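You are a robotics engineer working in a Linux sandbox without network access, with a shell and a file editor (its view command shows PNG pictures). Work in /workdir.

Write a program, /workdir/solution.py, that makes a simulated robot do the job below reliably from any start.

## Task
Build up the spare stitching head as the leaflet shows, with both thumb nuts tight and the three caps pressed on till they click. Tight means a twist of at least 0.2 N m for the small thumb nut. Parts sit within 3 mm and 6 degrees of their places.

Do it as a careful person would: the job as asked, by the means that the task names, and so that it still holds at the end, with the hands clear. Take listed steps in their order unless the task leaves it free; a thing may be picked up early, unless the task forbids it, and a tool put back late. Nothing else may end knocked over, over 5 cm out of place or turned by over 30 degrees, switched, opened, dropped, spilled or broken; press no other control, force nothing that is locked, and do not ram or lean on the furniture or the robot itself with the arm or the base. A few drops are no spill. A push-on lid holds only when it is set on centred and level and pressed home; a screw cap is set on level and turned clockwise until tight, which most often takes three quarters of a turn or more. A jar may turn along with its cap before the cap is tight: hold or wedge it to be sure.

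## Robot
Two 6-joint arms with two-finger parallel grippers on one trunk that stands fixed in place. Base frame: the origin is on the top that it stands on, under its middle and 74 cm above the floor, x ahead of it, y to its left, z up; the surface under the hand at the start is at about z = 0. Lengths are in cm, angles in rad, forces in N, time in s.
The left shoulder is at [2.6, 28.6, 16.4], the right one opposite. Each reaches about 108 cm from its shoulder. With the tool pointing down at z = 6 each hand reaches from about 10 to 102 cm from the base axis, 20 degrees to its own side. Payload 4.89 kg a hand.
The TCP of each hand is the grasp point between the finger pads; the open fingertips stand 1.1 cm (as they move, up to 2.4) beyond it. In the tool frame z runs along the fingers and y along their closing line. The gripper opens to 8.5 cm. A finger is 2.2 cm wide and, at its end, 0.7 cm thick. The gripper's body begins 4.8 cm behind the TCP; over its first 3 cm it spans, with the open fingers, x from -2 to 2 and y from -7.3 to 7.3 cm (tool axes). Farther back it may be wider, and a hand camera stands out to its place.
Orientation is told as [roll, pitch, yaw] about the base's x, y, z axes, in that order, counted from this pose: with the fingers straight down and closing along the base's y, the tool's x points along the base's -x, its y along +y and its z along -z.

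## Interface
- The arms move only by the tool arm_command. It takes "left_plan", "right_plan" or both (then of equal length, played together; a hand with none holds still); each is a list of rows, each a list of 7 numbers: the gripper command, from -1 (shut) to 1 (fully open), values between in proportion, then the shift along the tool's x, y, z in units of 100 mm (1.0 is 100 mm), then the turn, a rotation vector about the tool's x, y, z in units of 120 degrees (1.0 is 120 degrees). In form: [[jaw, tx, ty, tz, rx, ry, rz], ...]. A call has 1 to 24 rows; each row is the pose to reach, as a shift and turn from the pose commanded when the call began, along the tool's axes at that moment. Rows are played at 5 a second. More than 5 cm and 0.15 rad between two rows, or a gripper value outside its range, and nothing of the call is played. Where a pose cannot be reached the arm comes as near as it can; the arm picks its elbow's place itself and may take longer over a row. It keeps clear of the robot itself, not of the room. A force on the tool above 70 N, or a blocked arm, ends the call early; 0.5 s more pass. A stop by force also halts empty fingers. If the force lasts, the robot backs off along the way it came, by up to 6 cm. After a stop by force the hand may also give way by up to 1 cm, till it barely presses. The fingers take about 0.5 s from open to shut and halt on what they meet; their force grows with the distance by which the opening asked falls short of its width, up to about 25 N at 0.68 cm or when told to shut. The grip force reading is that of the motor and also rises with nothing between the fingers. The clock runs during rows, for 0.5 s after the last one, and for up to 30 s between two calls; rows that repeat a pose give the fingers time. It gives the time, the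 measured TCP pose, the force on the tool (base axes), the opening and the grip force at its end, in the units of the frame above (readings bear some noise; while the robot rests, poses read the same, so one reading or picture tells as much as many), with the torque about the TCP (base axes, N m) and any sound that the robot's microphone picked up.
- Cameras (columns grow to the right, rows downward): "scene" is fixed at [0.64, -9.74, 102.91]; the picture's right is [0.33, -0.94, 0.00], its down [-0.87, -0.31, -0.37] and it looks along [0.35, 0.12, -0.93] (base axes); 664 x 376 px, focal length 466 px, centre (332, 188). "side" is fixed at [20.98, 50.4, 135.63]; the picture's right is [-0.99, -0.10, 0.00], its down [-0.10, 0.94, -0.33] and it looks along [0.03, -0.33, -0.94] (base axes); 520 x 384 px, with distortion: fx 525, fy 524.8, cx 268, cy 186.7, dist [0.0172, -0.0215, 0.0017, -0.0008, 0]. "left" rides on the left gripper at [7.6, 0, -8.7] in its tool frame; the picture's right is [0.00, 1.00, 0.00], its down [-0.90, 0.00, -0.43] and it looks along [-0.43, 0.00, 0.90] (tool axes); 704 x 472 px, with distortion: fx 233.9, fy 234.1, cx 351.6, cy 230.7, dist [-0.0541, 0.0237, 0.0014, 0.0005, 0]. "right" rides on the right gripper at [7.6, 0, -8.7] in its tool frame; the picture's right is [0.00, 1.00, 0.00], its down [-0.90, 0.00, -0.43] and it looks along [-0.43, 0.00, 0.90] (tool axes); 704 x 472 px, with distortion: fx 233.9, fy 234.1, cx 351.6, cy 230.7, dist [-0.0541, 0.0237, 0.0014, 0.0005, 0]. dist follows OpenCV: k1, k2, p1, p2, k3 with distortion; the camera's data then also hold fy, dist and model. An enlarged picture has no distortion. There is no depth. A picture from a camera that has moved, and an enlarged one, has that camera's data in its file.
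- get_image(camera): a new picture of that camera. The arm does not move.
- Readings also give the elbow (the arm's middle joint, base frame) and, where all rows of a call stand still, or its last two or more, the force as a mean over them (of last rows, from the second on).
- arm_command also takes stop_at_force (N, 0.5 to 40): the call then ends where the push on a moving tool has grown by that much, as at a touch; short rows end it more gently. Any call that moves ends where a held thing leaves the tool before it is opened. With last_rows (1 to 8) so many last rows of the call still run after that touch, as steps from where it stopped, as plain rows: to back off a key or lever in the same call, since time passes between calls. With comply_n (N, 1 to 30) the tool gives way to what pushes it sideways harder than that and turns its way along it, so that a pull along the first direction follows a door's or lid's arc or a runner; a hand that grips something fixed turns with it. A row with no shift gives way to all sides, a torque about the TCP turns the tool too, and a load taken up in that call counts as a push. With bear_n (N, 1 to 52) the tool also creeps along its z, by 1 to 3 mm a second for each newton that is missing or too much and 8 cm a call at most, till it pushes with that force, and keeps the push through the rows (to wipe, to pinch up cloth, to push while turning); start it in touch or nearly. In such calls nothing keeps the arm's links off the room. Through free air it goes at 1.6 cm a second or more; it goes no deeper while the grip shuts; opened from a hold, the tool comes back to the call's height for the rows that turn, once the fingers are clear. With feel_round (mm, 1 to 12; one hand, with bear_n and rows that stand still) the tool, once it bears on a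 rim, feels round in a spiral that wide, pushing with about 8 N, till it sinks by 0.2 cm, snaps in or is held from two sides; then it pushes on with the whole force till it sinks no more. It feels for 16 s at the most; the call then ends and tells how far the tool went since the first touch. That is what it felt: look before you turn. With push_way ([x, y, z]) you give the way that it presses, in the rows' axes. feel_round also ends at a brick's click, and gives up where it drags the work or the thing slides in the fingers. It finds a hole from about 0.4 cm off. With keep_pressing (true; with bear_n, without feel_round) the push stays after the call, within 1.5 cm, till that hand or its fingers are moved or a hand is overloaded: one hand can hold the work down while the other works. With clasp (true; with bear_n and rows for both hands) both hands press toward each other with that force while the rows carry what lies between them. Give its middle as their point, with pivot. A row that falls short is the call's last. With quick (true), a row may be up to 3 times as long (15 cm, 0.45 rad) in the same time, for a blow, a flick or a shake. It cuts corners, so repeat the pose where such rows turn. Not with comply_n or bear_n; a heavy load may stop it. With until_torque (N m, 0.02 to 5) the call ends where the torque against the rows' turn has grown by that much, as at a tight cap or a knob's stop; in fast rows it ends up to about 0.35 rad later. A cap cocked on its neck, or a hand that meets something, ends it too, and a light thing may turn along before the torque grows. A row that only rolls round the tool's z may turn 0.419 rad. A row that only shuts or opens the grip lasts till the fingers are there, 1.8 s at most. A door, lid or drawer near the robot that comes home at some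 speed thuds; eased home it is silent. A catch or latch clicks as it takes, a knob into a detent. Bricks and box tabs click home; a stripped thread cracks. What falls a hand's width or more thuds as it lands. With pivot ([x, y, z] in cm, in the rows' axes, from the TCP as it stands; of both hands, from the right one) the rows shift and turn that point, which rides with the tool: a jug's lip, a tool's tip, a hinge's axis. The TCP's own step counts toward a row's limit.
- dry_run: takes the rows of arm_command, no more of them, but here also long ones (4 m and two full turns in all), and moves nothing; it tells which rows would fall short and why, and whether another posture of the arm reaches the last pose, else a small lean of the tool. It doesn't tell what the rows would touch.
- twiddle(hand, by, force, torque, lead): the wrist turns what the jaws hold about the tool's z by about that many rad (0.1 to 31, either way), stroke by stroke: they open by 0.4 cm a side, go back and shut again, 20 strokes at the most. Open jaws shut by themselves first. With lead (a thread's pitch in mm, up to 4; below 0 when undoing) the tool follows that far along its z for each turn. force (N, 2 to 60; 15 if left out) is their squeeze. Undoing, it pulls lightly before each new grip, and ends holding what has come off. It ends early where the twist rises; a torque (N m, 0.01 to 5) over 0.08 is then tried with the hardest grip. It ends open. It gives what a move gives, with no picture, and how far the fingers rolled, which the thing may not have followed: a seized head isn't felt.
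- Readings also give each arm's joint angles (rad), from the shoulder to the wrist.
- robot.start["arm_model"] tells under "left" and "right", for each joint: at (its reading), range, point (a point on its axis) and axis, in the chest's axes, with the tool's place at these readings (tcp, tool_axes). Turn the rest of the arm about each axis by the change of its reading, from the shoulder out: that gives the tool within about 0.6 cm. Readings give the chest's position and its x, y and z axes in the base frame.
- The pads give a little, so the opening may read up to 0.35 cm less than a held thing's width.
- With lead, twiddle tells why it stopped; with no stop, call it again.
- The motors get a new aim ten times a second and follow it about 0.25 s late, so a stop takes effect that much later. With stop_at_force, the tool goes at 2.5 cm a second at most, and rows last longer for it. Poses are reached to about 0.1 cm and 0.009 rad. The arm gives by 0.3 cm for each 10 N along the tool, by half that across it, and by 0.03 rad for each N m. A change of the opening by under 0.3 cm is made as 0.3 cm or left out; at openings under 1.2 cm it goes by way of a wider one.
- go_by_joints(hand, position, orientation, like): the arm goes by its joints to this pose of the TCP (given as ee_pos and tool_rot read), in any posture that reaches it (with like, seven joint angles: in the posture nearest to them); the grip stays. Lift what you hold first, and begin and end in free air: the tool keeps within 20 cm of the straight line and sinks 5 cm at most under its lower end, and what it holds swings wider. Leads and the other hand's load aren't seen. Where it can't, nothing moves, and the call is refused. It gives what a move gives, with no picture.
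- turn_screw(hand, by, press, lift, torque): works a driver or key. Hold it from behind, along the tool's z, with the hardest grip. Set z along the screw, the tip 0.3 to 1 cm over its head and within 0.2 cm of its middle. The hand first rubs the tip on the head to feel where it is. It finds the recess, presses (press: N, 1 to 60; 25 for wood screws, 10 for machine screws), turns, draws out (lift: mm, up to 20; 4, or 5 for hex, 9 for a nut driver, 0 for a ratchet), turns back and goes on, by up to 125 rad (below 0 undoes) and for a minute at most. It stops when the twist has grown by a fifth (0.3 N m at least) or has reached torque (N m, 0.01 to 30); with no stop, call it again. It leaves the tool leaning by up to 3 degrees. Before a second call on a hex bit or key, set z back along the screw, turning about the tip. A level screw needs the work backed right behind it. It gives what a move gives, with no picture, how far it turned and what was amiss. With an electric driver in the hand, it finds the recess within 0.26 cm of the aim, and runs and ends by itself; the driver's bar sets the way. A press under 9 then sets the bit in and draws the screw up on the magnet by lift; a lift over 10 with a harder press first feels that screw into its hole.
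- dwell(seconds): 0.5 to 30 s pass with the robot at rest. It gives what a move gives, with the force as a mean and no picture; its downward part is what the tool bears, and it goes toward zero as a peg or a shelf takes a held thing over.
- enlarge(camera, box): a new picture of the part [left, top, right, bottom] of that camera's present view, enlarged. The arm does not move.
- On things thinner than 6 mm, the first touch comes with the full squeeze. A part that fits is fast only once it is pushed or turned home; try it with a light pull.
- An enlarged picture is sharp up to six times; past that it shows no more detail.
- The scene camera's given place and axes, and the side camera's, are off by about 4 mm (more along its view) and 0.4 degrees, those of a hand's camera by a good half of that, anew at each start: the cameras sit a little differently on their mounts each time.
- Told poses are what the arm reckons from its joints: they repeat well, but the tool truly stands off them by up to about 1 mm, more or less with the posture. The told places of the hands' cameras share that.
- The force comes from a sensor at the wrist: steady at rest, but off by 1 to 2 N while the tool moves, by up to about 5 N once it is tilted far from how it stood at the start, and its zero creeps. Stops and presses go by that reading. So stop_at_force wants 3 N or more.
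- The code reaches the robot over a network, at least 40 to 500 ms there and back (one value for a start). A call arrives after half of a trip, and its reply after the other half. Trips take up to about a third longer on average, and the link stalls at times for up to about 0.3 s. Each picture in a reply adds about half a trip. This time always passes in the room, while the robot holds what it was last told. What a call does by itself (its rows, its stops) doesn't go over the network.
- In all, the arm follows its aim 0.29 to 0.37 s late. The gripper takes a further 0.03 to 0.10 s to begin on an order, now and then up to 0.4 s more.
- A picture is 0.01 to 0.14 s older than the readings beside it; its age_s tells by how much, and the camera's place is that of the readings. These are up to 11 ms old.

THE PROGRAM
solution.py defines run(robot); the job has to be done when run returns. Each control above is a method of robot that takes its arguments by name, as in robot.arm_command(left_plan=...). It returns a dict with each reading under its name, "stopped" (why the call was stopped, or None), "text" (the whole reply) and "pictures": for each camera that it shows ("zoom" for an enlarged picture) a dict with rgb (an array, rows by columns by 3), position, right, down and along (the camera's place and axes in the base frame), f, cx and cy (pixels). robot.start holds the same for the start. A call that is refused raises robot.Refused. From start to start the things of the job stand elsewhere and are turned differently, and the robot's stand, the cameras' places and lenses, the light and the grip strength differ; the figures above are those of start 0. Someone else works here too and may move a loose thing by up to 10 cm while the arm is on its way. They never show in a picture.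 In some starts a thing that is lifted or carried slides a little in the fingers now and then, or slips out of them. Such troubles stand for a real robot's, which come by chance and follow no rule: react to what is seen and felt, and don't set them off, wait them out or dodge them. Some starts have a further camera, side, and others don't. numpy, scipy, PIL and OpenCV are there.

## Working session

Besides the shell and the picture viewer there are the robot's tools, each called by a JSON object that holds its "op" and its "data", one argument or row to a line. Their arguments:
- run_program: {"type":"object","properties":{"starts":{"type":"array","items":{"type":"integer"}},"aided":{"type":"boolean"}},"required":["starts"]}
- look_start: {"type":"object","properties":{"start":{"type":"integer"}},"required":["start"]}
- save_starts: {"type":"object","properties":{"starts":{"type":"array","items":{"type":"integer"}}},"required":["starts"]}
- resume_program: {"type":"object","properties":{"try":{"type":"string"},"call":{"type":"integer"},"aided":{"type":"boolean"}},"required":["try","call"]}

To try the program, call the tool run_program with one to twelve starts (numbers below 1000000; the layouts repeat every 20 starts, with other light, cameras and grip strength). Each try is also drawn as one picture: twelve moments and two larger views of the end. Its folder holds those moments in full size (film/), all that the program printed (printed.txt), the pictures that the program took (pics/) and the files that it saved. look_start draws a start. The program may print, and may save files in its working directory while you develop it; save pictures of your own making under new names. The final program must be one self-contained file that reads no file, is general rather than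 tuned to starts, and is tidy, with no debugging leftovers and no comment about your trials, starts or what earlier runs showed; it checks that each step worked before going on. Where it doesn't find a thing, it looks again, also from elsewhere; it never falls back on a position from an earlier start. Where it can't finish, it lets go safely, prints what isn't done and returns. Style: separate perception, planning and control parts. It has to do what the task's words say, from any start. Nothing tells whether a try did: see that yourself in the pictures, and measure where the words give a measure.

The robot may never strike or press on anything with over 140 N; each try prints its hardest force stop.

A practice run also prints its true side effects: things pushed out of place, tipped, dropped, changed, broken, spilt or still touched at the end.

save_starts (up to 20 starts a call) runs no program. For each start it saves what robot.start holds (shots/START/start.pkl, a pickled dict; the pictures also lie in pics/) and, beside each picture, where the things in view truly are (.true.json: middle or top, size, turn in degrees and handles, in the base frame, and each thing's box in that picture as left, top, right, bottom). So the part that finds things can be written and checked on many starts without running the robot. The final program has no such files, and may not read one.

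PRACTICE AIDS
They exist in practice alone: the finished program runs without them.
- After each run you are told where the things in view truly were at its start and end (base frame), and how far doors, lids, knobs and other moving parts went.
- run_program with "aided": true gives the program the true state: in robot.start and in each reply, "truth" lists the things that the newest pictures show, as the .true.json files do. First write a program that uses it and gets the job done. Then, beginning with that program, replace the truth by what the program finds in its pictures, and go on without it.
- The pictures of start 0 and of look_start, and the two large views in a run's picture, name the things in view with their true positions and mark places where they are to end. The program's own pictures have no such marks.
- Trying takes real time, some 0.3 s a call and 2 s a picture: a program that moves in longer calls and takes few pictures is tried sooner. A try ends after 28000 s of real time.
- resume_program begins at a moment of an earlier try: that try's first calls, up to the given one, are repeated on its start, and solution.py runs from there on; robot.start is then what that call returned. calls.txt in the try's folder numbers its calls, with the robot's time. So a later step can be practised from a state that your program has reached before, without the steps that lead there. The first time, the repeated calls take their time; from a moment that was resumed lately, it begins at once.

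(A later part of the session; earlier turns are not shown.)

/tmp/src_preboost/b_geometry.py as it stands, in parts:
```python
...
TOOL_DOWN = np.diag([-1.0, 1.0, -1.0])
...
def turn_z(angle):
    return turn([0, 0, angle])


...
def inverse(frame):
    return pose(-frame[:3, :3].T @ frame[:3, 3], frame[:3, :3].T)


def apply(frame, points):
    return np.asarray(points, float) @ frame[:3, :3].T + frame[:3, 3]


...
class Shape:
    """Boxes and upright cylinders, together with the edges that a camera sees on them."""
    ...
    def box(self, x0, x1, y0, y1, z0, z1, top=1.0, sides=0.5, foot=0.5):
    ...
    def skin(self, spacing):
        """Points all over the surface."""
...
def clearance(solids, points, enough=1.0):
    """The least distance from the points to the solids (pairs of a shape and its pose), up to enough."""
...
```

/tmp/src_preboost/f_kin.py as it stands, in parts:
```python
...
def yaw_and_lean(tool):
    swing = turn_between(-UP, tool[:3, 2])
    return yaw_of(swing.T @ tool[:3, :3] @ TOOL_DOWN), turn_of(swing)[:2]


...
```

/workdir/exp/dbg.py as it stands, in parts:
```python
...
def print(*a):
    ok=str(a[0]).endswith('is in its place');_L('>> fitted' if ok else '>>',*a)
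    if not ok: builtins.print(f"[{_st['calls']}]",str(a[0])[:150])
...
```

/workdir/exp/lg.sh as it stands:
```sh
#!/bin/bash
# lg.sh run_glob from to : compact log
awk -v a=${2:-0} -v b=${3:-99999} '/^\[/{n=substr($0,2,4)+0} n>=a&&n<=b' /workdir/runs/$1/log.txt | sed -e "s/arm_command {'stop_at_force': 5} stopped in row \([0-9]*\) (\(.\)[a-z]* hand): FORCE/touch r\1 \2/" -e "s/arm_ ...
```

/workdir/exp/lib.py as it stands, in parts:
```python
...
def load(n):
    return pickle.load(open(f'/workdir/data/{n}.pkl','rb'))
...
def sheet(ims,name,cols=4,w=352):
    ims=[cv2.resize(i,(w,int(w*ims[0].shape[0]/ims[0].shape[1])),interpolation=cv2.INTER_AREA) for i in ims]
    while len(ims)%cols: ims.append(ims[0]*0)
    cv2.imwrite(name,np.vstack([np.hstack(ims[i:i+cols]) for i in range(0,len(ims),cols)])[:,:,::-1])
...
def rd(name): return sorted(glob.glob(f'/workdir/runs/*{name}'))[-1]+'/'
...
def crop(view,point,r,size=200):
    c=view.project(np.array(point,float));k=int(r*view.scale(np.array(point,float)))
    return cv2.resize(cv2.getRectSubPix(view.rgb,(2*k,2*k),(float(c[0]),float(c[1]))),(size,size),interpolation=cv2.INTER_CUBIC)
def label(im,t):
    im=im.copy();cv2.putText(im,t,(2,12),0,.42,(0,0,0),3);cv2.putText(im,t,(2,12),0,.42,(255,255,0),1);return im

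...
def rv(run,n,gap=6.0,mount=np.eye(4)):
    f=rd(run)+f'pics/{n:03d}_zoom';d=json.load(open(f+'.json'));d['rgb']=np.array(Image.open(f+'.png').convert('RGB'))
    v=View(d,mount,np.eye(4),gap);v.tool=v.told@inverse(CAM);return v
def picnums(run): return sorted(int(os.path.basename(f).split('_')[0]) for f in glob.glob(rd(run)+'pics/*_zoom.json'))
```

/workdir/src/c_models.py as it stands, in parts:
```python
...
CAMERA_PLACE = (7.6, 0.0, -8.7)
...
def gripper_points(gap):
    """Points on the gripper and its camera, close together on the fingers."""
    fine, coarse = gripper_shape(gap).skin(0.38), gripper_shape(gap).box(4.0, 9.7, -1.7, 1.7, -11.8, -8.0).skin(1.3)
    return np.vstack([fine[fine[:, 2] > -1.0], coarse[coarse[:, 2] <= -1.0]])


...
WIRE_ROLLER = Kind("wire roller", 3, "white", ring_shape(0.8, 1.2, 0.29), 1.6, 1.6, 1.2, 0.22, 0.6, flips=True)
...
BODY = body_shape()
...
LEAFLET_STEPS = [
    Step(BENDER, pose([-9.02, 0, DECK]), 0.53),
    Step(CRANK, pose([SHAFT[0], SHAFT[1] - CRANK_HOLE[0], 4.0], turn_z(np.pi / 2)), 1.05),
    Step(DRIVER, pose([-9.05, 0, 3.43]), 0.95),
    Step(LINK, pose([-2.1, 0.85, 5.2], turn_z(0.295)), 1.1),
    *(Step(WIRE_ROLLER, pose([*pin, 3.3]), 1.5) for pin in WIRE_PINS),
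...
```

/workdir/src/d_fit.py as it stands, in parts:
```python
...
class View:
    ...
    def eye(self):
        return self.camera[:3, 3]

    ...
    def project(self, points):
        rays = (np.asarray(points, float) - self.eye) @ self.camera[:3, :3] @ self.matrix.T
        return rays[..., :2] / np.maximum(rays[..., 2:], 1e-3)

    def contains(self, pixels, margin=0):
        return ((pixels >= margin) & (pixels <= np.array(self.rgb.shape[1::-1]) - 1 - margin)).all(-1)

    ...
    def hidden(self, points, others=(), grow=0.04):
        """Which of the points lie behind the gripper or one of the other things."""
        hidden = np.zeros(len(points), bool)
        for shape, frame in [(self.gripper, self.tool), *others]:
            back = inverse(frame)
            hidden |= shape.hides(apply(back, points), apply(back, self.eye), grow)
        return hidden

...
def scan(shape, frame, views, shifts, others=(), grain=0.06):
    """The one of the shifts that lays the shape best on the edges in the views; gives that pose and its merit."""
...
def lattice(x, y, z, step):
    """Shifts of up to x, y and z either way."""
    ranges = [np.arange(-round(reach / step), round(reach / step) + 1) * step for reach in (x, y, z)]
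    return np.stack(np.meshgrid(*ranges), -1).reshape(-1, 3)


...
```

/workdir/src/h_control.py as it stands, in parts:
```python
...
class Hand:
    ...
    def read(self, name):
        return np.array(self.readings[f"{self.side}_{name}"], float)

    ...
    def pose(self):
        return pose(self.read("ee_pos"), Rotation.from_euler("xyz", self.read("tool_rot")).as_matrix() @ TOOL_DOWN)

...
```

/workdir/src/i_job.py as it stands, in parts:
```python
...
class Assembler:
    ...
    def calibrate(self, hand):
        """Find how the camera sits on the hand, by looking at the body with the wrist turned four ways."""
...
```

```bash
cd /workdir; python3 - <<'EOF'
import json,glob
for f in sorted(glob.glob('/workdir/runs/039_start527/pics/*_zoom.json'),key=lambda f:int(f.split('/')[-1].split('_')[0]))[40:]:
    d=json.load(open(f));print(f.split('/')[-1].split('_')[0],*[round(x) for x in d['position']],round(d['f']),end=' | ')
EOF
grep -v "arm_command$\|dry_run$\|enlarge$" runs/039_start527/calls.txt | head
```

```text
243 32 5 22 736 | 247 24 12 22 736 | 251 19 30 22 734 | 255 27 22 22 735 | 269 35 -2 22 500 | 270 35 -2 22 454 | 279 35 -2 24 736 | 283 26 3 24 736 | 287 37 -5 22 1157 | 291 47 -10 22 1157 | 305 47 -17 53 640 | 308 21 -10 53 640 | 312 33 13 53 643 | 318 21 27 53 640 | 321 47 15 53 643 | 324 49 45 53 640 | 328 33 45 53 643 | 332 36 4 22 1157 | 336 43 11 22 1157 | 350 23 -9 22 1036 | 351 23 -9 22 453 | 361 24 -9 22 1158 | 365 31 -2 22 1158 | 369 40 -21 22 1156 | 373 33 -28 22 1165 | 387 37 -1 22 1036 | 388 37 -1 22 453 | 392 35 0 22 1036 | 393 35 0 22 453 | 402 35 0 22 1158 | 406 25 -5 22 1158 | 411 37 -31 22 1157 | 415 46 -26 22 1156 | 428 28 -6 22 1036 | 429 28 -6 22 453 | 439 28 -6 22 1158 | 443 38 -6 22 1158 | 447 54 -3 22 1157 | 451 43 -3 22 1157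 | 465 28 2 22 1036 | 466 28 2 22 453 | 475 28 2 22 1158 | 479 28 -8 22 1159 | 483 29 -30 22 1157 | 487 29 -19 22 1157 | 501 23 -1 22 1036 | 502 23 -1 22 453 | 511 23 -1 22 1167 | 515 32 4 22 1158 | 519 22 -13 22 1155 | 524 12 -18 22 1155 | 547 35 -13 22 1156 | 551 46 -9 22 1157 | 564 28 2 22 1036 | 565 28 2 22 454 | 579 28 2 24 1159 | 583 28 -8 24 1159 | 587 -3 -23 22 1164 | 591 3 -14 22 1155 | 604 25 2 22 1036 | 605 25 2 22 454 | 619 25 2 24 1159 | 624 36 2 24 1159 | 628 57 -13 22 1157 | 632 47 -13 22 1157 | 646 28 7 22 1036 | 647 28 7 22 454 | 660 28 8 25 1159 | 664 28 -3 25 1158 | 668 28 24 22 734 | 672 28 35 22 734 | 686 25 14 22 500 | 687 25 14 22 453 | 696 24 14 24 736 | 700 32 21 24 736 | 704 44 -16 22 1157 | 708 36 -24 22 1157 | 723 12 22 53 643 | 726 38 10 53 643 | 729 40 40 53 640 | 732 24 40 53 640 | 738 38 -22 53 640 | 741 12 -15 53 643 | 744 24 8 53 643 | 748 35 -25 22 1158 | 753 43 -33 22 1158 | 779 42 -9 22 1166 | 783 37 -18 22 1158 | 804 37 -18 22 1157 | 808 42 -9 22 1158 | 821 31 9 22 1042 | 822 31 9 22 454 | 835 35 7 25 1159 | 839 28 15 25 1159 | 843 44 -35 22 1157 | 847 52 -28 22 1158 | 860 24 8 22 1042 | 861 24 8 22 454 | 874 22 9 25 1159 | 878 33 9 25 1160 | 882 49 13 22 1158 | 886 39 14 22 1158 | 899 27 9 22 1043 | 900 27 9 22 454 | 908 27 9 24 1159 | 912 37 9 24 1159 | 916 36 -14 22 453 | 920 36 -14 22 1159 | 924 26 -14 22 1159 | 928 26 -14 22 1159 | 932 26 -4 22 1159 | 945 45 -24 53 643 | 948 19 -17 53 643 | 951 31 6 53 643 | 957 19 20 53 643 | 960 45 8 53 643 | 963 47 38 53 643 | 966 31 38 53 640 | 970 25 -10 22 1158 | 974 33 -3 22 1158 | 986 15 13 53 640 | 989 41 1 53 643 | 993 43 31 53 640 | 996 27 31 53 643 | 1002 41 -31 53 640 | 1005 15 -24 53 643 | 1008 27 -1 53 643 | 1012 26 -11 22 1167 | 1016 33 -18 22 1159 | 1029 47 -17 53 643 | 1032 21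 -10 53 643 | 1035 33 13 53 643 | 1041 21 27 53 640 | 1044 47 15 53 640 | 1048 49 45 53 640 | 1051 33 45 53 640 | 1055 27 -11 22 1158 | 1059 34 -4 22 1158 | 1071 12 22 53 640 | 1074 38 10 53 643 | 1077 40 40 53 643 | 1080 24 40 53 643 | 1086 38 -22 53 640 | 1089 12 -15 53 640 | 1092 24 8 53 643 | 1096 29 -12 22 1159 | 1100 36 -20 22 1159 | 1111 45 -24 53 640 | 1114 19 -17 53 643 | 1117 31 6 53 640 | 1123 19 20 53 640 | 1126 45 8 53 643 | 1129 47 38 53 643 | 1132 31 38 53 640 | 1136 29 -12 22 1159 | 1140 36 -4 22 1158 | 1152 15 13 53 643 | 1155 41 1 53 643 | 1158 43 31 53 643 | 1161 27 31 53 640 | 1168 41 -31 53 640 | 1171 15 -24 53 643 | 1174 27 -1 53 643 | 1178 30 -13 22 1167 | 1182 38 -20 22 1159 | 1194 47 -17 53 640 | 1197 21 -10 53 640 | 1200 33 13 53 643 | 1206 21 27 53 643 | 1209 47 15 53 640 | 1212 49 45 53 643 | 1215 33 45 53 643 | 1219 31 -12 22 1158 | 1223 39 -5 22 1158 | 771 1450.7 s twiddle
772 1514.0 s twiddle
773 1551.1 s twiddle
808 1669.8 s twiddle
809 1735.1 s twiddle
810 1771.7 s twiddle
```

```bash
cd /workdir; cat > /tmp/d.py <<'EOF'
exec(open('/workdir/exp/lib.py').read())
R='039_start527'
P=np.array([31.2,-9.2,5.3]);ims=[]
for n in picnums(R):
    if not 330<n<935: continue
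    v=rv(R,n);px=v.project(P)
    if v.contains(px,25) and v.eye[2]<30 and not v.hidden(P[None])[0]: ims.append(label(crop(v,P,2.6,250),str(n)))
print(len(ims))
sheet(ims[:30],'/tmp/a.png',cols=6,w=250)
EOF
OMP_NUM_THREADS=1 timeout 200 python3 /tmp/d.py
```

```text
29
```

View /tmp/a.png

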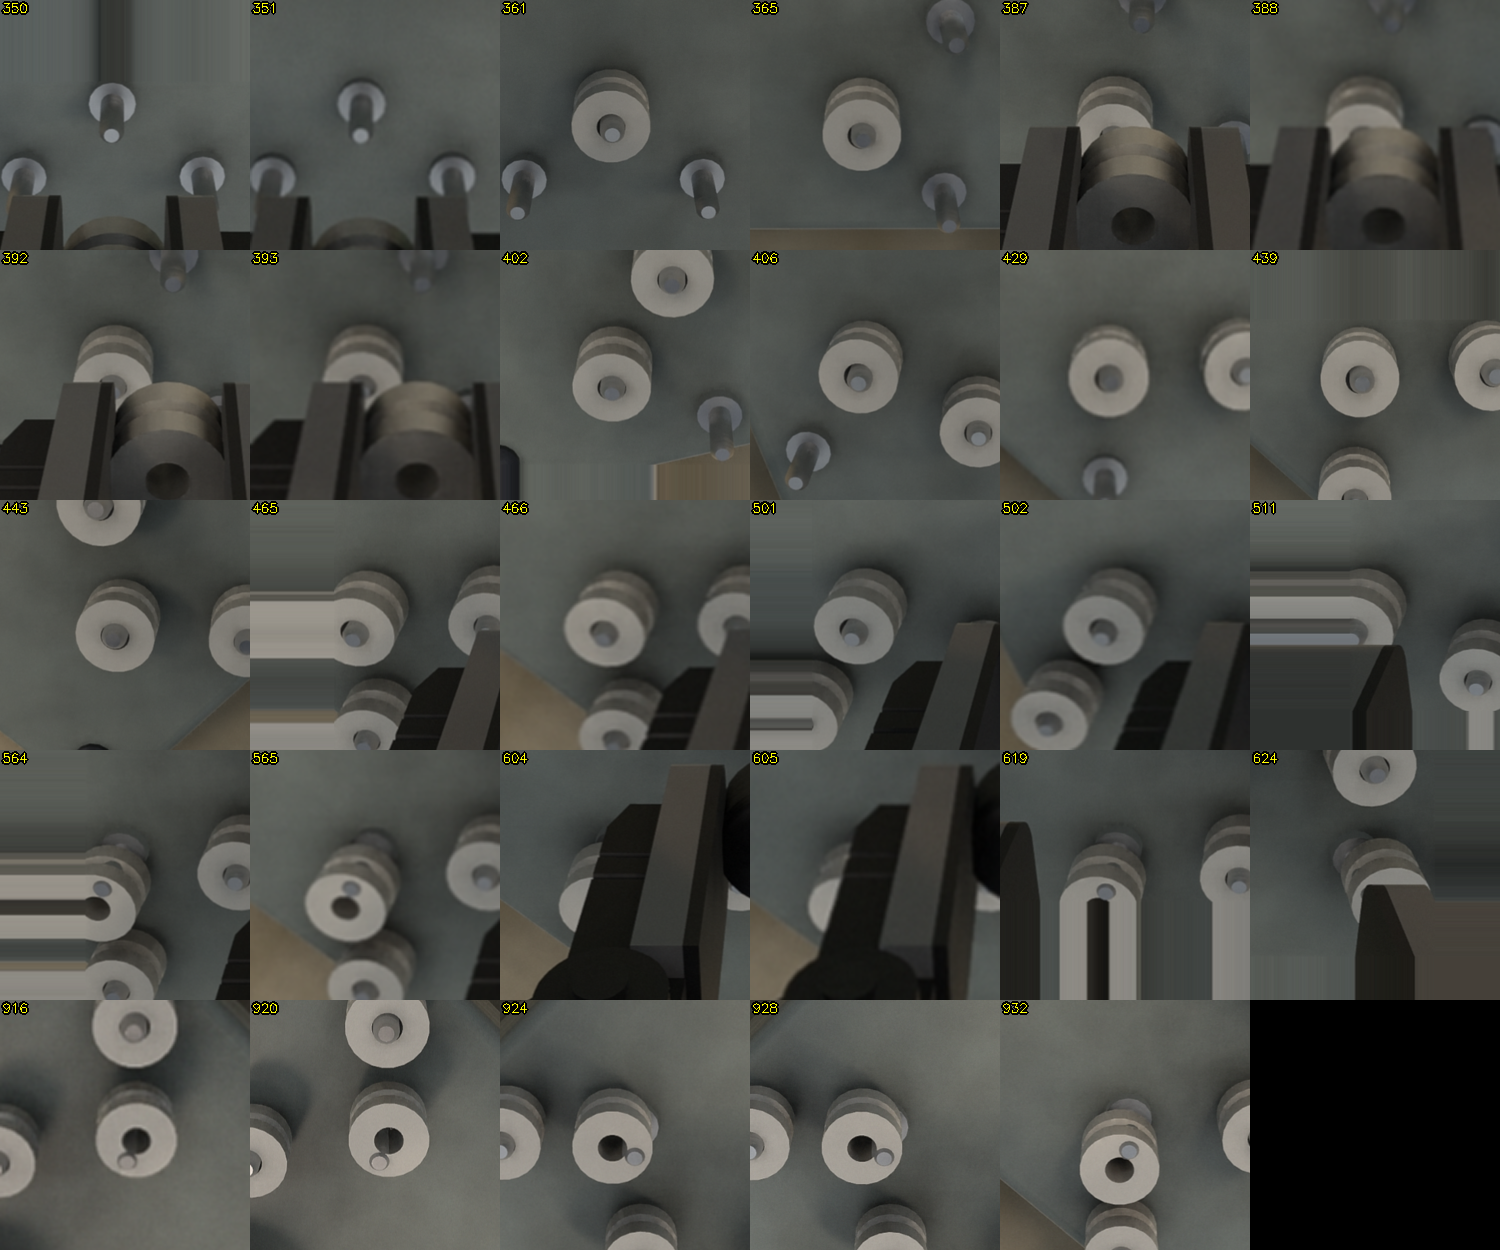

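```bash
cd /workdir; grep -n "picked\|put down\|>>\|inspect wire" runs/029_start408/log.txt | cut -c1-150 | sed -n 1,60p; awk '$1>=480 && $1<=545' runs/039_start527/calls.txt | tr '\n' ';' | sed 's/arm_command/a/g; s/dry_run/d/g; s/ s / /g'
```

```text
7:[  79]   picked left gap 4.6 cost -1.65 lean 2 op 3.19 F 43.6 held [0.04 0.   2.3 ]
14:[  97] >> fitted the bender bar
16:[ 113]   picked left gap 3.6 cost -1.64 lean 0 op 2.21 F 43.6 held [-0.03 -0.    2.06]
22:[ 130] >> fitted the crank arm
24:[ 146]   picked left gap 2.8 cost -1.57 lean 0 op 1.39 F 43.4 held [-0.04 -0.    2.6 ]
31:[ 164] >> fitted the driver bar
33:[ 186]   picked right gap 3.2 cost -1.63 lean 0 op 1.8 F 43.9 held [-0.   -0.    2.12]
39:[ 203] >> fitted the drive link
41:[ 219]   picked right gap 3.0 cost -1.62 lean 0 op 1.61 F 44.0 held [ 0.03 -0.    2.08]
46:[ 237]   inspect wire roller [-0.02  0.01  0.03] 0.3 0.92 417
47:[ 237] >> fitted the wire roller
49:[ 253]   picked right gap 3.0 cost -1.65 lean 0 op 1.56 F 44.4 held [-0.01  0.    2.08]
54:[ 271]   inspect wire roller [-0.01 -0.03  0.02] 0.3 0.94 465
55:[ 271] >> fitted the wire roller
57:[ 287]   picked right gap 3.0 cost -1.65 lean 0 op 1.61 F 44.0 held [0.   0.   2.08]
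62:[ 305]   inspect wire roller [-0.01  0.04  0.04] 0.2 0.96 509
63:[ 305] >> fitted the wire roller
65:[ 321]   picked right gap 4.8 cost -1.65 lean 0 op 3.29 F 43.9 held [-0.04  0.    1.86]
71:[ 339] >> fitted the feed roller
73:[ 355]   picked right gap 4.8 cost -1.65 lean 0 op 3.41 F 43.5 held [-0.    0.    1.87]
79:[ 373] >> fitted the feed roller
81:[ 389]   picked right gap 3.1 cost -1.6 lean 0 op 1.68 F 43.5 held [-0.02 -0.    2.05]
90:[ 411] >> fitted the roller cap
92:[ 427]   picked right gap 3.1 cost -1.65 lean 0 op 1.68 F 44.0 held [-0.   -0.    2.08]
101:[ 449] >> fitted the roller cap
103:[ 465]   picked right gap 2.9 cost -1.65 lean 0 op 1.49 F 43.5 held [0.03 0.   2.09]
112:[ 487] >> fitted the crank cap
114:[ 508]   picked left gap 5.8 cost -1.52 lean 0 op 4.39 F 44.1 held [-0.01  0.    1.93]
120:[ 526] >> fitted the face plate
122:[ 542]   picked left gap 4.0 cost -1.65 lean 0 op 2.59 F 43.7 held [-0.02  0.    2.17]
131:[ 562] >> fitted the thumb nut
133:[ 578]   picked left gap 4.0 cost -1.65 lean 0 op 2.52 F 43.9 held [ 0.   -0.    2.12]
142:[ 598] >> fitted the thumb nut
144:[ 614]   picked left gap 2.8 cost -1.65 lean 0 op 1.37 F 43.5 held [ 0.04 -0.    2.51]
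149:[ 631]   inspect wire swivel [-0.01  0.04  0.02] 0.2 0.81 2641
150:[ 631] >> fitted the wire swivel
151:[ 635] >> the stitching head is built up
480 870.2 d;481 870.6 d;482 876.7 a;483 879.0 a;484 884.9 a;485 887.1 a;486 889.2 a;487 890.8 a;488 893.2 a;489 893.8 d;490 894.2 d;491 899.7 a;492 901.5 a;493 907.3 a;494 909.2 a;495 911.2 a;496 913.7 a;497 914.0 d;498 914.4 d;499 916.8 a;500 917.2 enlarge;501 917.7 d;502 918.1 d;503 921.9 a;504 922.3 enlarge;505 923.1 d;506 923.6 d;507 924.0 d;508 927.7 a;509 933.5 a;510 935.1 a;511 937.2 a;512 938.8 a;513 941.1 a;514 941.7 d;515 942.1 d;516 944.7 a;517 945.1 enlarge;518 945.6 enlarge;519 947.5 a;520 952.5 a;521 954.5 a;522 956.4 a;523 958.4 a;524 961.6 a;525 965.4 a;526 967.3 a;527 969.1 a;528 969.5 d;529 969.9 d;530 972.0 a;531 972.5 enlarge;532 973.0 d;533 973.4 d;534 977.2 a;535 977.6 enlarge;536 978.3 d;537 978.7 d;538 982.5 a;539 982.8 enlarge;540 983.4 d;541 983.7 d;542 987.6 a;543 987.9 enlarge;544 988.8 d;545 989.4 d;
```

```bash
cd /workdir; cat > /tmp/d.py <<'EOF'
exec(open('/workdir/exp/lib.py').read())
R='029_start408'
ims=[]
P=np.array([31.2,0.8,5.3])
for n in picnums(R):
    if n<280: continue
    v=rv(R,n);px=v.project(P)
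    if v.contains(px,45) and v.eye[2]<30 and not v.hidden(P[None])[0]: ims.append(label(crop(v,P,3.6,200),str(n)))
print(len(ims))
sheet(ims[8:32],'/tmp/a.png',cols=6,w=200)
EOF
OMP_NUM_THREADS=1 timeout 200 python3 /tmp/d.py
```

```text
10
```

View /tmp/a.png

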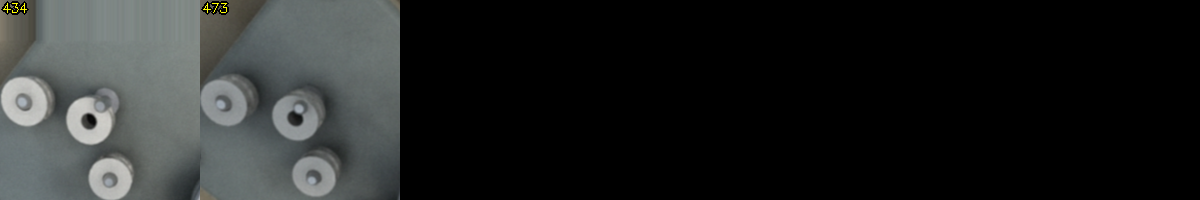

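```bash
cd /workdir; sed -i 's/ims\[8:32\]/ims/; s/px,45/px,10/; s/ and not v.hidden(P\[None\])\[0\]//; s/n<280/n<230/' /tmp/d.py; OMP_NUM_THREADS=1 timeout 200 python3 /tmp/d.py; W=200 exp/lg.sh 029_start408 356 435; grep -n "survey body" -A1 runs/029_start408/log.txt | cut -c1-600 | head -3
```

```text
14
[ 359] measure_hold [ 0.01 -0.05 -0.02] [0. 0. 0.] 0.87
[ 360] measure_body [ 0.02 -0.01 0.02] 0.85
[ 363] touch r7 r
[ 363] inserted [-0.02 0.03 0.02]
[ 373] inspect feed roller [-0.04 0.03 0. ] 0.4 0.86 600
[ 373] >> fitted the feed roller
[ 381] locate roller cap [23.92 7.78 1.78] moved [ 0.06 -0.04 -0.01] tilt 0 score 0.83
[ 389] picked right gap 3.1 cost -1.6 lean 0 op 1.68 F 43.5 held [-0.02 -0. 2.05]
[ 393] measure_hold [-0. -0.04 0.01] [0. 0. 0.] 0.71
[ 394] measure_body [-0.01 0.02 -0.01] 0.84
[ 396] touch r20 r
[ 396] inserted [-0.07 0.03 0.14]
[ 400] touch r11 r
[ 401] arm_command {'bear_n': 25} heard: snap
[ 402] pressed 25 [33.89 6.95 10. ] True
[ 411] inspect roller cap [ 0.02 -0. 0.03] 0.3 0.75 724
[ 411] >> fitted the roller cap
[ 419] locate roller cap [15.6 17.42 0.6 ] moved [ 0.04 -0.1 -0.01] tilt 0 score 0.73
[ 427] picked right gap 3.1 cost -1.65 lean 0 op 1.68 F 44.0 held [-0. -0. 2.08]
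[ 431] measure_hold [-0.04 -0.02 -0.03] [0. 0. 0.] 0.78
[ 432] measure_body [-0.01 0.02 -0. ] 0.85
[ 434] touch r19 r
[ 434] inserted [-0.03 0.04 0.19]
4:[  57] survey body [32.11 12.97  1.2 ] -90 leaf [(array([54.37, 13.42]), array([-21.47,  20.83]))] 
5-bender bar 52.7,40.2 0.82 t4; crank arm 45.7,5.4 0.97 t0; crank cap 45.8,26.6 0.95 t0; drive link 27.0,40.1 0.98 t2; driver bar 39.3,38.8 0.83 t2; face plate 33.6,40.1 0.91 t2; feed roller 46.9,-26.6 0.86 t3; feed roller 49.8,-4.6 0.83 t0; roller cap 23.9,7.8 0.97 t3; roller cap 15.6,17.5 0.97 t1; swivel's holder 46.5,14.0 0.86 t1; thumb nut 34.3,-16.1 0.92 t1; thumb nut 37.8,-27.8 0.82 t2; wire roller 40.4,16.7 0.87 t0; wire roller 38.1,-22.4 0.84 t2; wire roller 53.0,-22.1 0.81 t2; wire swivel 44.2,10.5 0.97 t180
```

View /tmp/a.png

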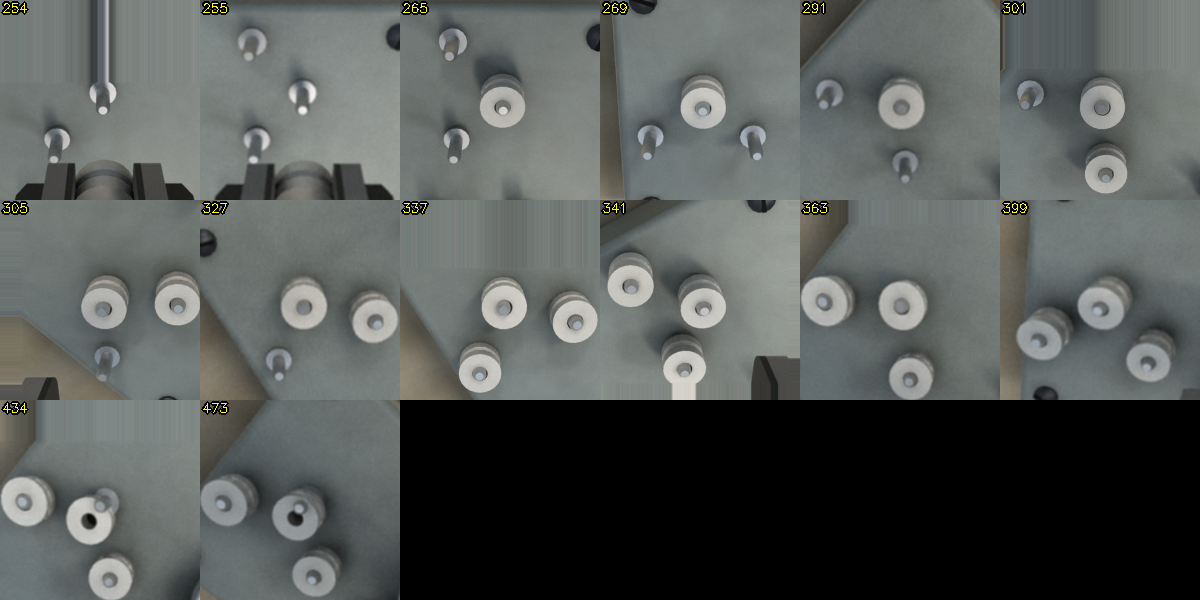

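```bash
cd /workdir; cat > /tmp/d.py <<'EOF'
exec(open('/workdir/exp/lib.py').read())
ims=[]
for R,ns in (('039_start527',(502,511,515,519)),('029_start408',[n for n in picnums('029_start408') if 399<=n<425][:4])):
    for n in ns:
        v=rv(R,n);ims.append(label(v.rgb,f'{R} {n}'));print(R,n,v.tool[:3,3],np.degrees(yaw_and_lean(v.tool)[0]))
sheet(ims,'/tmp/a.png',cols=4,w=440)
EOF
OMP_NUM_THREADS=1 timeout 200 python3 /tmp/d.py; awk '$1>=445 && $1<=482' runs/039_start527/calls.txt | tr '\n' ';' | sed 's/arm_command/a/g; s/dry_run/d/g; s/ s / /g'
```

```text
039_start527 502 [30.26 -3.14 13.44] -15.026647983579094
039_start527 511 [30.31 -3.18 13.5 ] -15.510357354571513
039_start527 515 [30.25 -3.19 13.52] -105.30013176324
039_start527 519 [ 19.58 -20.29  13.5 ] -105.28433722727935
029_start408 399 [30.49  6.95 13.57] 14.605981879578765
029_start408 408 [30.49  6.91 13.5 ] 15.121217522753884
029_start408 412 [30.42  6.91 13.49] 104.89590286087027
029_start408 416 [23.87  7.83 13.47] 104.86614499284238
445 813.6 d;446 814.0 d;447 816.0 a;448 821.9 a;449 823.5 a;450 825.6 a;451 827.2 a;452 829.7 a;453 830.4 d;454 830.8 d;455 833.8 a;456 834.1 enlarge;457 834.7 enlarge;458 836.8 a;459 842.6 a;460 844.8 a;461 846.8 a;462 848.8 a;463 849.1 d;464 849.5 d;465 851.4 a;466 851.7 enlarge;467 852.3 d;468 852.6 d;469 856.5 a;470 856.9 enlarge;471 857.5 d;472 857.9 d;473 860.7 a;474 861.1 enlarge;475 861.6 d;476 862.1 d;477 866.0 a;478 866.3 enlarge;479 869.6 d;480 870.2 d;481 870.6 d;482 876.7 a;
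```

View /tmp/a.png

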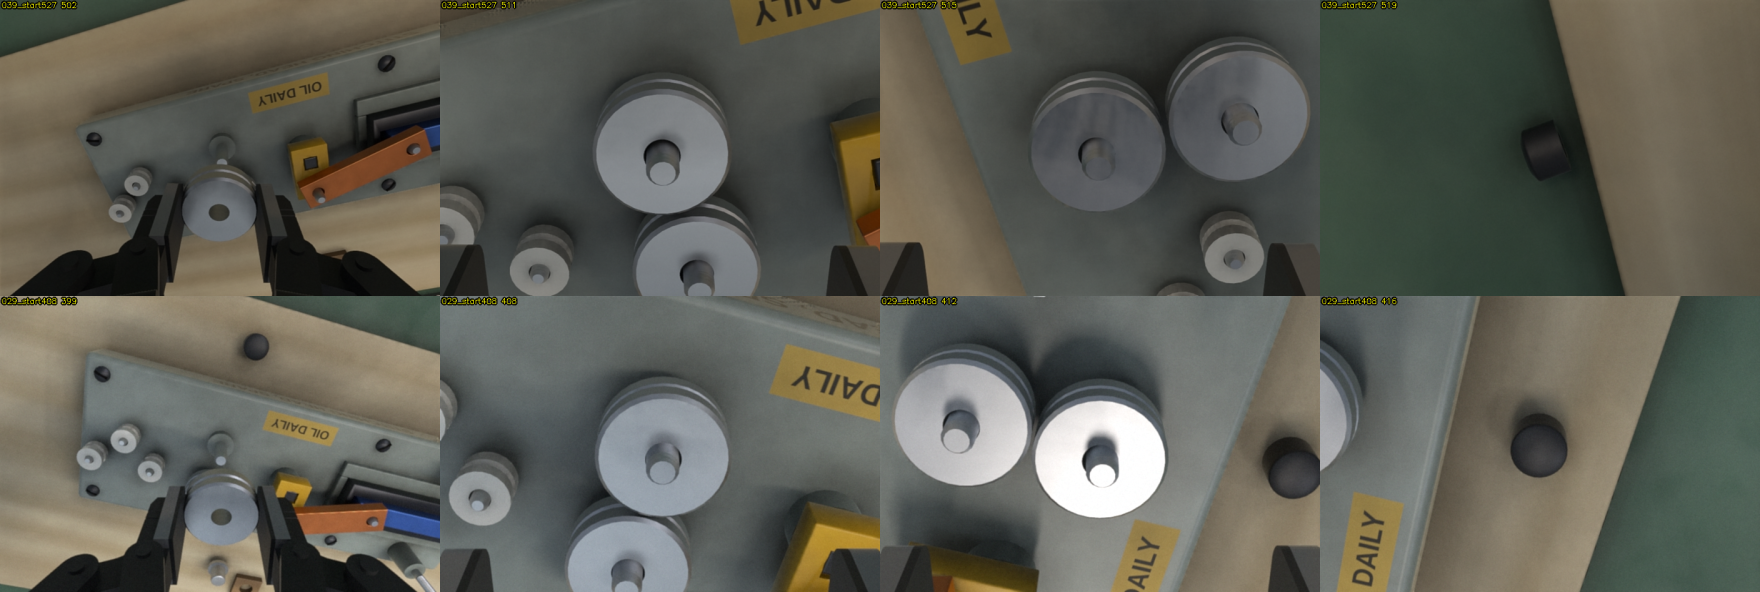

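```bash
cd /workdir; cp solution.py /tmp/solution_039.py; cp -r src /tmp/src_039; cat > solution.py <<'EOF'
def run(robot):
    print({k: robot.start[k] for k in ("time", "right_ee_pos", "right_tool_rot", "right_opening") if k in robot.start})
EOF
```

```text
(no output)
```

{"op": "resume_program", "data": {
  "try": "039_start527",
  "call": 477,
  "aided": true
}}

```text
start 527: the program ran to its end; ended at 866 s after 0 calls; force stops 0; side effects: none; picture: runs/040_start527/film.png
truly, at the start (base frame, cm): stitching head body middle [32.1, 3.0, 5.0], turned -90.0 degrees; black bender bar middle [44.1, 26.8, 1.9], turned -4.0 degrees; blue driver bar middle [42.5, 36.9, 2.7], turned -84.0 degrees; yellow crank arm middle [43.2, -12.7, 2.6], turned 67.0 degrees; bronze drive link middle [27.1, 30.0, 2.3], turned -90.0 degrees; steel feed roller middle [49.0, -8.1, 1.9], turned -170.0 degrees; steel feed roller middle [34.5, -24.5, 1.9], turned 174.0 degrees; white wire roller middle [44.8, -2.7, 1.8], turned -37.0 degrees; white wire roller middle [40.4, -28.3, 1.8], turned 21.0 degrees; white wire roller middle [44.8, -33.5, 1.8], turned -172.0 degrees; green face plate middle [33.6, 30.0, 2.3], turned -90.0 degrees; wire swivel middle [44.4, 19.2, 2.4], turned -162.0 degrees; red crank cap middle [52.2, -18.5, 1.8], turned 170.0 degrees; black roller cap middle [5.1, -21.4, 0.6], turned 75.0 degrees; small thumb nut middle [44.1, -23.9, 1.9], turned 145.0 degrees; black roller cap middle [19.8, -20.2, 0.8], turned -90.0 degrees
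truly, at the end (base frame, cm): stitching head body middle [32.1, 3.0, 5.0], turned -90.0 degrees; black bender bar middle [32.1, 12.0, 4.9], turned 90.0 degrees; blue driver bar middle [32.2, 12.1, 6.1], turned -90.0 degrees; yellow crank arm middle [32.8, 2.3, 6.6], turned -91.0 degrees; bronze drive link middle [33.0, 5.1, 6.8], turned -74.0 degrees; steel feed roller middle [33.9, -3.0, 5.5], turned -171.0 degrees; steel feed roller middle [30.3, -3.0, 5.5], turned -141.0 degrees; white wire roller middle [31.2, -9.2, 5.1], turned -37.0 degrees; white wire roller middle [33.0, -7.2, 5.1], turned -28.0 degrees; white wire roller middle [33.0, -11.2, 5.1], turned -157.0 degrees; green face plate middle [33.6, 30.0, 2.3], turned -90.0 degrees; wire swivel middle [44.4, 19.2, 2.4], turned -162.0 degrees; red crank cap middle [52.2, -18.5, 1.8], turned 170.0 degrees; black roller cap middle [5.1, -21.4, 0.6], turned 75.0 degrees; small thumb nut middle [44.1, -23.9, 1.9], turned 145.0 degrees; black roller cap middle [19.8, -20.2, 0.8], turned -90.0 degrees
{'time': 866.0, 'right_ee_pos': [12.84, -3.19, 64.0], 'right_tool_rot': [-0.003, 0.001, 1.049], 'right_opening': 8.53}
```

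```bash
cd /workdir; cat > solution.py <<'EOF'
def run(robot):
    print({k: robot.start[k] for k in ("time", "left_ee_pos", "left_tool_rot", "left_opening", "left_wrist_force") if k in robot.start})
EOF
```

```text
(no output)
```

{"op": "resume_program", "data": {
  "try": "039_start527",
  "call": 491,
  "aided": true
}}

```text
start 527: the program ran to its end; ended at 900 s after 0 calls; force stops 0; side effects: roller cap is still touched; picture: runs/041_start527/film.png
truly, at the start (base frame, cm): stitching head body middle [32.1, 3.0, 5.0], turned -90.0 degrees; black bender bar middle [44.1, 26.8, 1.9], turned -4.0 degrees; blue driver bar middle [42.5, 36.9, 2.7], turned -84.0 degrees; yellow crank arm middle [43.2, -12.7, 2.6], turned 67.0 degrees; bronze drive link middle [27.1, 30.0, 2.3], turned -90.0 degrees; steel feed roller middle [49.0, -8.1, 1.9], turned -170.0 degrees; steel feed roller middle [34.5, -24.5, 1.9], turned 174.0 degrees; white wire roller middle [44.8, -2.7, 1.8], turned -37.0 degrees; white wire roller middle [40.4, -28.3, 1.8], turned 21.0 degrees; white wire roller middle [44.8, -33.5, 1.8], turned -172.0 degrees; green face plate middle [33.6, 30.0, 2.3], turned -90.0 degrees; wire swivel middle [44.4, 19.2, 2.4], turned -162.0 degrees; red crank cap middle [52.2, -18.5, 1.8], turned 170.0 degrees; black roller cap middle [5.1, -21.4, 0.6], turned 75.0 degrees; small thumb nut middle [44.1, -23.9, 1.9], turned 145.0 degrees; black roller cap middle [19.8, -20.2, 0.8], turned -90.0 degrees
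truly, at the end (base frame, cm): stitching head body middle [32.1, 3.0, 5.0], turned -90.0 degrees; black bender bar middle [32.1, 12.0, 4.9], turned 90.0 degrees; blue driver bar middle [32.2, 12.1, 6.1], turned -90.0 degrees; yellow crank arm middle [32.8, 2.3, 6.6], turned -91.0 degrees; bronze drive link middle [33.0, 5.1, 6.8], turned -74.0 degrees; steel feed roller middle [33.9, -3.0, 5.5], turned -171.0 degrees; steel feed roller middle [30.3, -3.0, 5.5], turned -141.0 degrees; white wire roller middle [31.2, -9.2, 5.1], turned -37.0 degrees; white wire roller middle [33.0, -7.2, 5.1], turned -28.0 degrees; white wire roller middle [33.0, -11.2, 5.1], turned -157.0 degrees; green face plate middle [33.6, 30.0, 2.3], turned -90.0 degrees; wire swivel middle [44.4, 19.2, 2.4], turned -162.0 degrees; black roller cap middle [5.1, -21.4, 0.6], turned 75.0 degrees; small thumb nut middle [44.1, -23.9, 1.9], turned 145.0 degrees; black roller cap middle [40.3, -16.5, 11.9], turned -9.0 degrees; small thumb nut middle [51.5, -35.4, 1.9], turned -27.0 degrees
{'time': 899.7, 'left_ee_pos': [39.02, -15.84, 13.56], 'left_tool_rot': [0.178, -0.516, -0.73], 'left_opening': 1.67, 'left_wrist_force': [-1.7, -0.6, -0.8]}
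```

{"op": "resume_program", "data": {
  "try": "039_start527",
  "call": 503,
  "aided": true
}}

```text
start 527: the program ran to its end; ended at 919 s after 0 calls; force stops 0; side effects: none; picture: runs/042_start527/film.png
truly, at the start (base frame, cm): stitching head body middle [32.1, 3.0, 5.0], turned -90.0 degrees; black bender bar middle [44.1, 26.8, 1.9], turned -4.0 degrees; blue driver bar middle [42.5, 36.9, 2.7], turned -84.0 degrees; yellow crank arm middle [43.2, -12.7, 2.6], turned 67.0 degrees; bronze drive link middle [27.1, 30.0, 2.3], turned -90.0 degrees; steel feed roller middle [49.0, -8.1, 1.9], turned -170.0 degrees; steel feed roller middle [34.5, -24.5, 1.9], turned 174.0 degrees; white wire roller middle [44.8, -2.7, 1.8], turned -37.0 degrees; white wire roller middle [40.4, -28.3, 1.8], turned 21.0 degrees; white wire roller middle [44.8, -33.5, 1.8], turned -172.0 degrees; green face plate middle [33.6, 30.0, 2.3], turned -90.0 degrees; wire swivel middle [44.4, 19.2, 2.4], turned -162.0 degrees; red crank cap middle [52.2, -18.5, 1.8], turned 170.0 degrees; black roller cap middle [5.1, -21.4, 0.6], turned 75.0 degrees; small thumb nut middle [44.1, -23.9, 1.9], turned 145.0 degrees; black roller cap middle [19.8, -20.2, 0.8], turned -90.0 degrees
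truly, at the end (base frame, cm): stitching head body middle [32.1, 3.0, 5.0], turned -90.0 degrees; black bender bar middle [32.1, 12.0, 4.9], turned 90.0 degrees; blue driver bar middle [32.2, 12.1, 6.1], turned -90.0 degrees; yellow crank arm middle [32.8, 2.3, 6.6], turned -91.0 degrees; bronze drive link middle [33.0, 5.1, 6.8], turned -74.0 degrees; steel feed roller middle [33.9, -3.0, 5.5], turned -171.0 degrees; steel feed roller middle [30.3, -3.0, 5.5], turned -141.0 degrees; white wire roller middle [31.2, -9.2, 5.1], turned -37.0 degrees; white wire roller middle [33.0, -7.2, 5.1], turned -28.0 degrees; white wire roller middle [33.0, -11.2, 5.1], turned -157.0 degrees; green face plate middle [33.6, 30.0, 2.3], turned -90.0 degrees; wire swivel middle [44.4, 19.2, 2.4], turned -162.0 degrees; red crank cap middle [52.2, -18.5, 1.8], turned 170.0 degrees; black roller cap middle [5.1, -21.4, 0.6], turned 75.0 degrees; small thumb nut middle [44.1, -23.9, 1.9], turned 145.0 degrees; black roller cap middle [26.0, -19.7, 1.8], turned -22.0 degrees
{'time': 918.5, 'left_ee_pos': [24.52, -21.52, 12.46], 'left_tool_rot': [-0.871, 0.613, 2.326], 'left_opening': 5.98, 'left_wrist_force': [-1.9, 0.0, -0.1]}
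```

{"op": "resume_program", "data": {
  "try": "039_start527",
  "call": 508,
  "aided": false
}}

```text
start 527: the program ran to its end; ended at 924 s after 0 calls; force stops 0; side effects: none; picture: runs/043_start527/film.png
truly, at the start (base frame, cm): stitching head body middle [32.1, 3.0, 5.0], turned -90.0 degrees; black bender bar middle [44.1, 26.8, 1.9], turned -4.0 degrees; blue driver bar middle [42.5, 36.9, 2.7], turned -84.0 degrees; yellow crank arm middle [43.2, -12.7, 2.6], turned 67.0 degrees; bronze drive link middle [27.1, 30.0, 2.3], turned -90.0 degrees; steel feed roller middle [49.0, -8.1, 1.9], turned -170.0 degrees; steel feed roller middle [34.5, -24.5, 1.9], turned 174.0 degrees; white wire roller middle [44.8, -2.7, 1.8], turned -37.0 degrees; white wire roller middle [40.4, -28.3, 1.8], turned 21.0 degrees; white wire roller middle [44.8, -33.5, 1.8], turned -172.0 degrees; green face plate middle [33.6, 30.0, 2.3], turned -90.0 degrees; wire swivel middle [44.4, 19.2, 2.4], turned -162.0 degrees; red crank cap middle [52.2, -18.5, 1.8], turned 170.0 degrees; black roller cap middle [5.1, -21.4, 0.6], turned 75.0 degrees; small thumb nut middle [44.1, -23.9, 1.9], turned 145.0 degrees; black roller cap middle [19.8, -20.2, 0.8], turned -90.0 degrees
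truly, at the end (base frame, cm): stitching head body middle [32.1, 3.0, 5.0], turned -90.0 degrees; black bender bar middle [32.1, 12.0, 4.9], turned 90.0 degrees; blue driver bar middle [32.2, 12.1, 6.1], turned -90.0 degrees; yellow crank arm middle [32.8, 2.3, 6.6], turned -91.0 degrees; bronze drive link middle [33.0, 5.1, 6.8], turned -74.0 degrees; steel feed roller middle [33.9, -3.0, 5.5], turned -171.0 degrees; steel feed roller middle [30.3, -3.0, 5.5], turned -141.0 degrees; white wire roller middle [31.2, -9.2, 5.1], turned -37.0 degrees; white wire roller middle [33.0, -7.2, 5.1], turned -28.0 degrees; white wire roller middle [33.0, -11.2, 5.1], turned -157.0 degrees; green face plate middle [33.6, 30.0, 2.3], turned -90.0 degrees; wire swivel middle [44.4, 19.2, 2.4], turned -162.0 degrees; red crank cap middle [52.2, -18.5, 1.8], turned 170.0 degrees; black roller cap middle [5.1, -21.4, 0.6], turned 75.0 degrees; small thumb nut middle [44.1, -23.9, 1.9], turned 145.0 degrees; black roller cap middle [26.0, -19.7, 1.8], turned -22.0 degrees
{'time': 924.2, 'left_ee_pos': [24.43, -21.5, 12.45], 'left_tool_rot': [0.644, 0.855, -2.06], 'left_opening': 3.09, 'left_wrist_force': [-1.8, -0.4, -0.2]}
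```

```bash
cd /workdir; cat > /tmp/d.py <<'EOF'
exec(open('/workdir/exp/lib.py').read())
body=pose([32.1,3.0,1.2],turn_z(-np.pi/2))
ax=Rotation.from_euler('xyz',[0.178,-0.516,-0.73]).as_matrix()@TOOL_DOWN
print('z',ax[:,2],'x',ax[:,0])
rol=[(WIRE_ROLLER.shape,body@st.seat) for st in LEAFLET_STEPS if st.kind is WIRE_ROLLER]
cam=Shape().box(4.0,9.7,-1.7,1.7,-11.8,-8.0)
for z in (4.2,3.9,3.7,3.46):
    t=pose([39.02,-15.84,z],ax)
    print(z,'cam centre',apply(t,CAMERA_PLACE),'fine',[round(clearance([r],apply(t,cam.skin(.1)),3),2) for r in rol],'coarse',[round(clearance([r],apply(t,gripper_points(1.7)),3),2) for r in rol],'body',round(clearance([(BODY,body)],apply(t,cam.skin(.1)),3),2))
for r in rol: print(apply(inverse(t),apply(r[1],[0,0,1.2])))
# where did the roller go
R='039_start527';vs=[rv(R,n) for n in (920,924,932)]
a,b,m=calibrate([rv(R,n,8.53) for n in [n for n in picnums(R) if abs(json.load(open(rd(R)+f'pics/{n:03d}_zoom.json'))['f']-453)<3][:4]],body,[])
vs=[rv(R,n,6,m) for n in (920,924,932)]
f=scan(WIRE_ROLLER.shape,rol[0][1],vs,lattice(.9,.9,.4,.05))[0];print('shift',f[:3,3]-rol[0][1][:3,3])
R='029_start408';b2=pose([32.1,13.0,1.2],turn_z(-np.pi/2))@LEAFLET_STEPS[4].seat
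vs=[rv(R,n,1.7) for n in (434,473)];f=scan(WIRE_ROLLER.shape,b2,vs,lattice(1.2,1.2,.0,.05))[0];print('408 shift',f[:3,3]-b2[:3,3],[v.tool[:3,3] for v in vs])
EOF
OMP_NUM_THREADS=1 timeout 200 python3 /tmp/d.py; ls runs/041_start527/film | head -20
```

```text
z [ 0.48 -0.19 -0.86] x [-0.65  0.58 -0.49]
4.2 cam centre [29.92 -9.76  7.9 ] fine [np.float64(1.28), np.float64(2.19), np.float64(2.52)] coarse [np.float64(1.3), np.float64(2.19), np.float64(1.84)] body 1.39
3.9 cam centre [29.92 -9.76  7.6 ] fine [np.float64(1.02), np.float64(2.0), np.float64(2.27)] coarse [np.float64(1.03), np.float64(2.01), np.float64(1.54)] body 1.13
3.7 cam centre [29.92 -9.76  7.4 ] fine [np.float64(0.85), np.float64(1.88), np.float64(2.1)] coarse [np.float64(0.85), np.float64(1.91), np.float64(1.34)] body 0.96
3.46 cam centre [29.92 -9.76  7.16] fine [np.float64(0.64), np.float64(1.75), np.float64(1.89)] coarse [np.float64(0.67), np.float64(1.81), np.float64(1.11)] body 0.76
[ 7.81  0.98 -6.94]
[ 7.81  3.63 -6.46]
[ 5.49  0.46 -5.7 ]
shift [-0.4  -0.25  0.35]
408 shift [0.55 0.3  0.  ] [array([33.91,  6.96, 13.44]), array([30.51,  6.98, 13.48])]
00_862s.png
01_862s.png
02_862s.png
03_862s.png
04_862s.png
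05_862s.png
06_900s.png
07_900s.png
08_900s.png
09_900s.png
10_900s.png
11_900s.png
```

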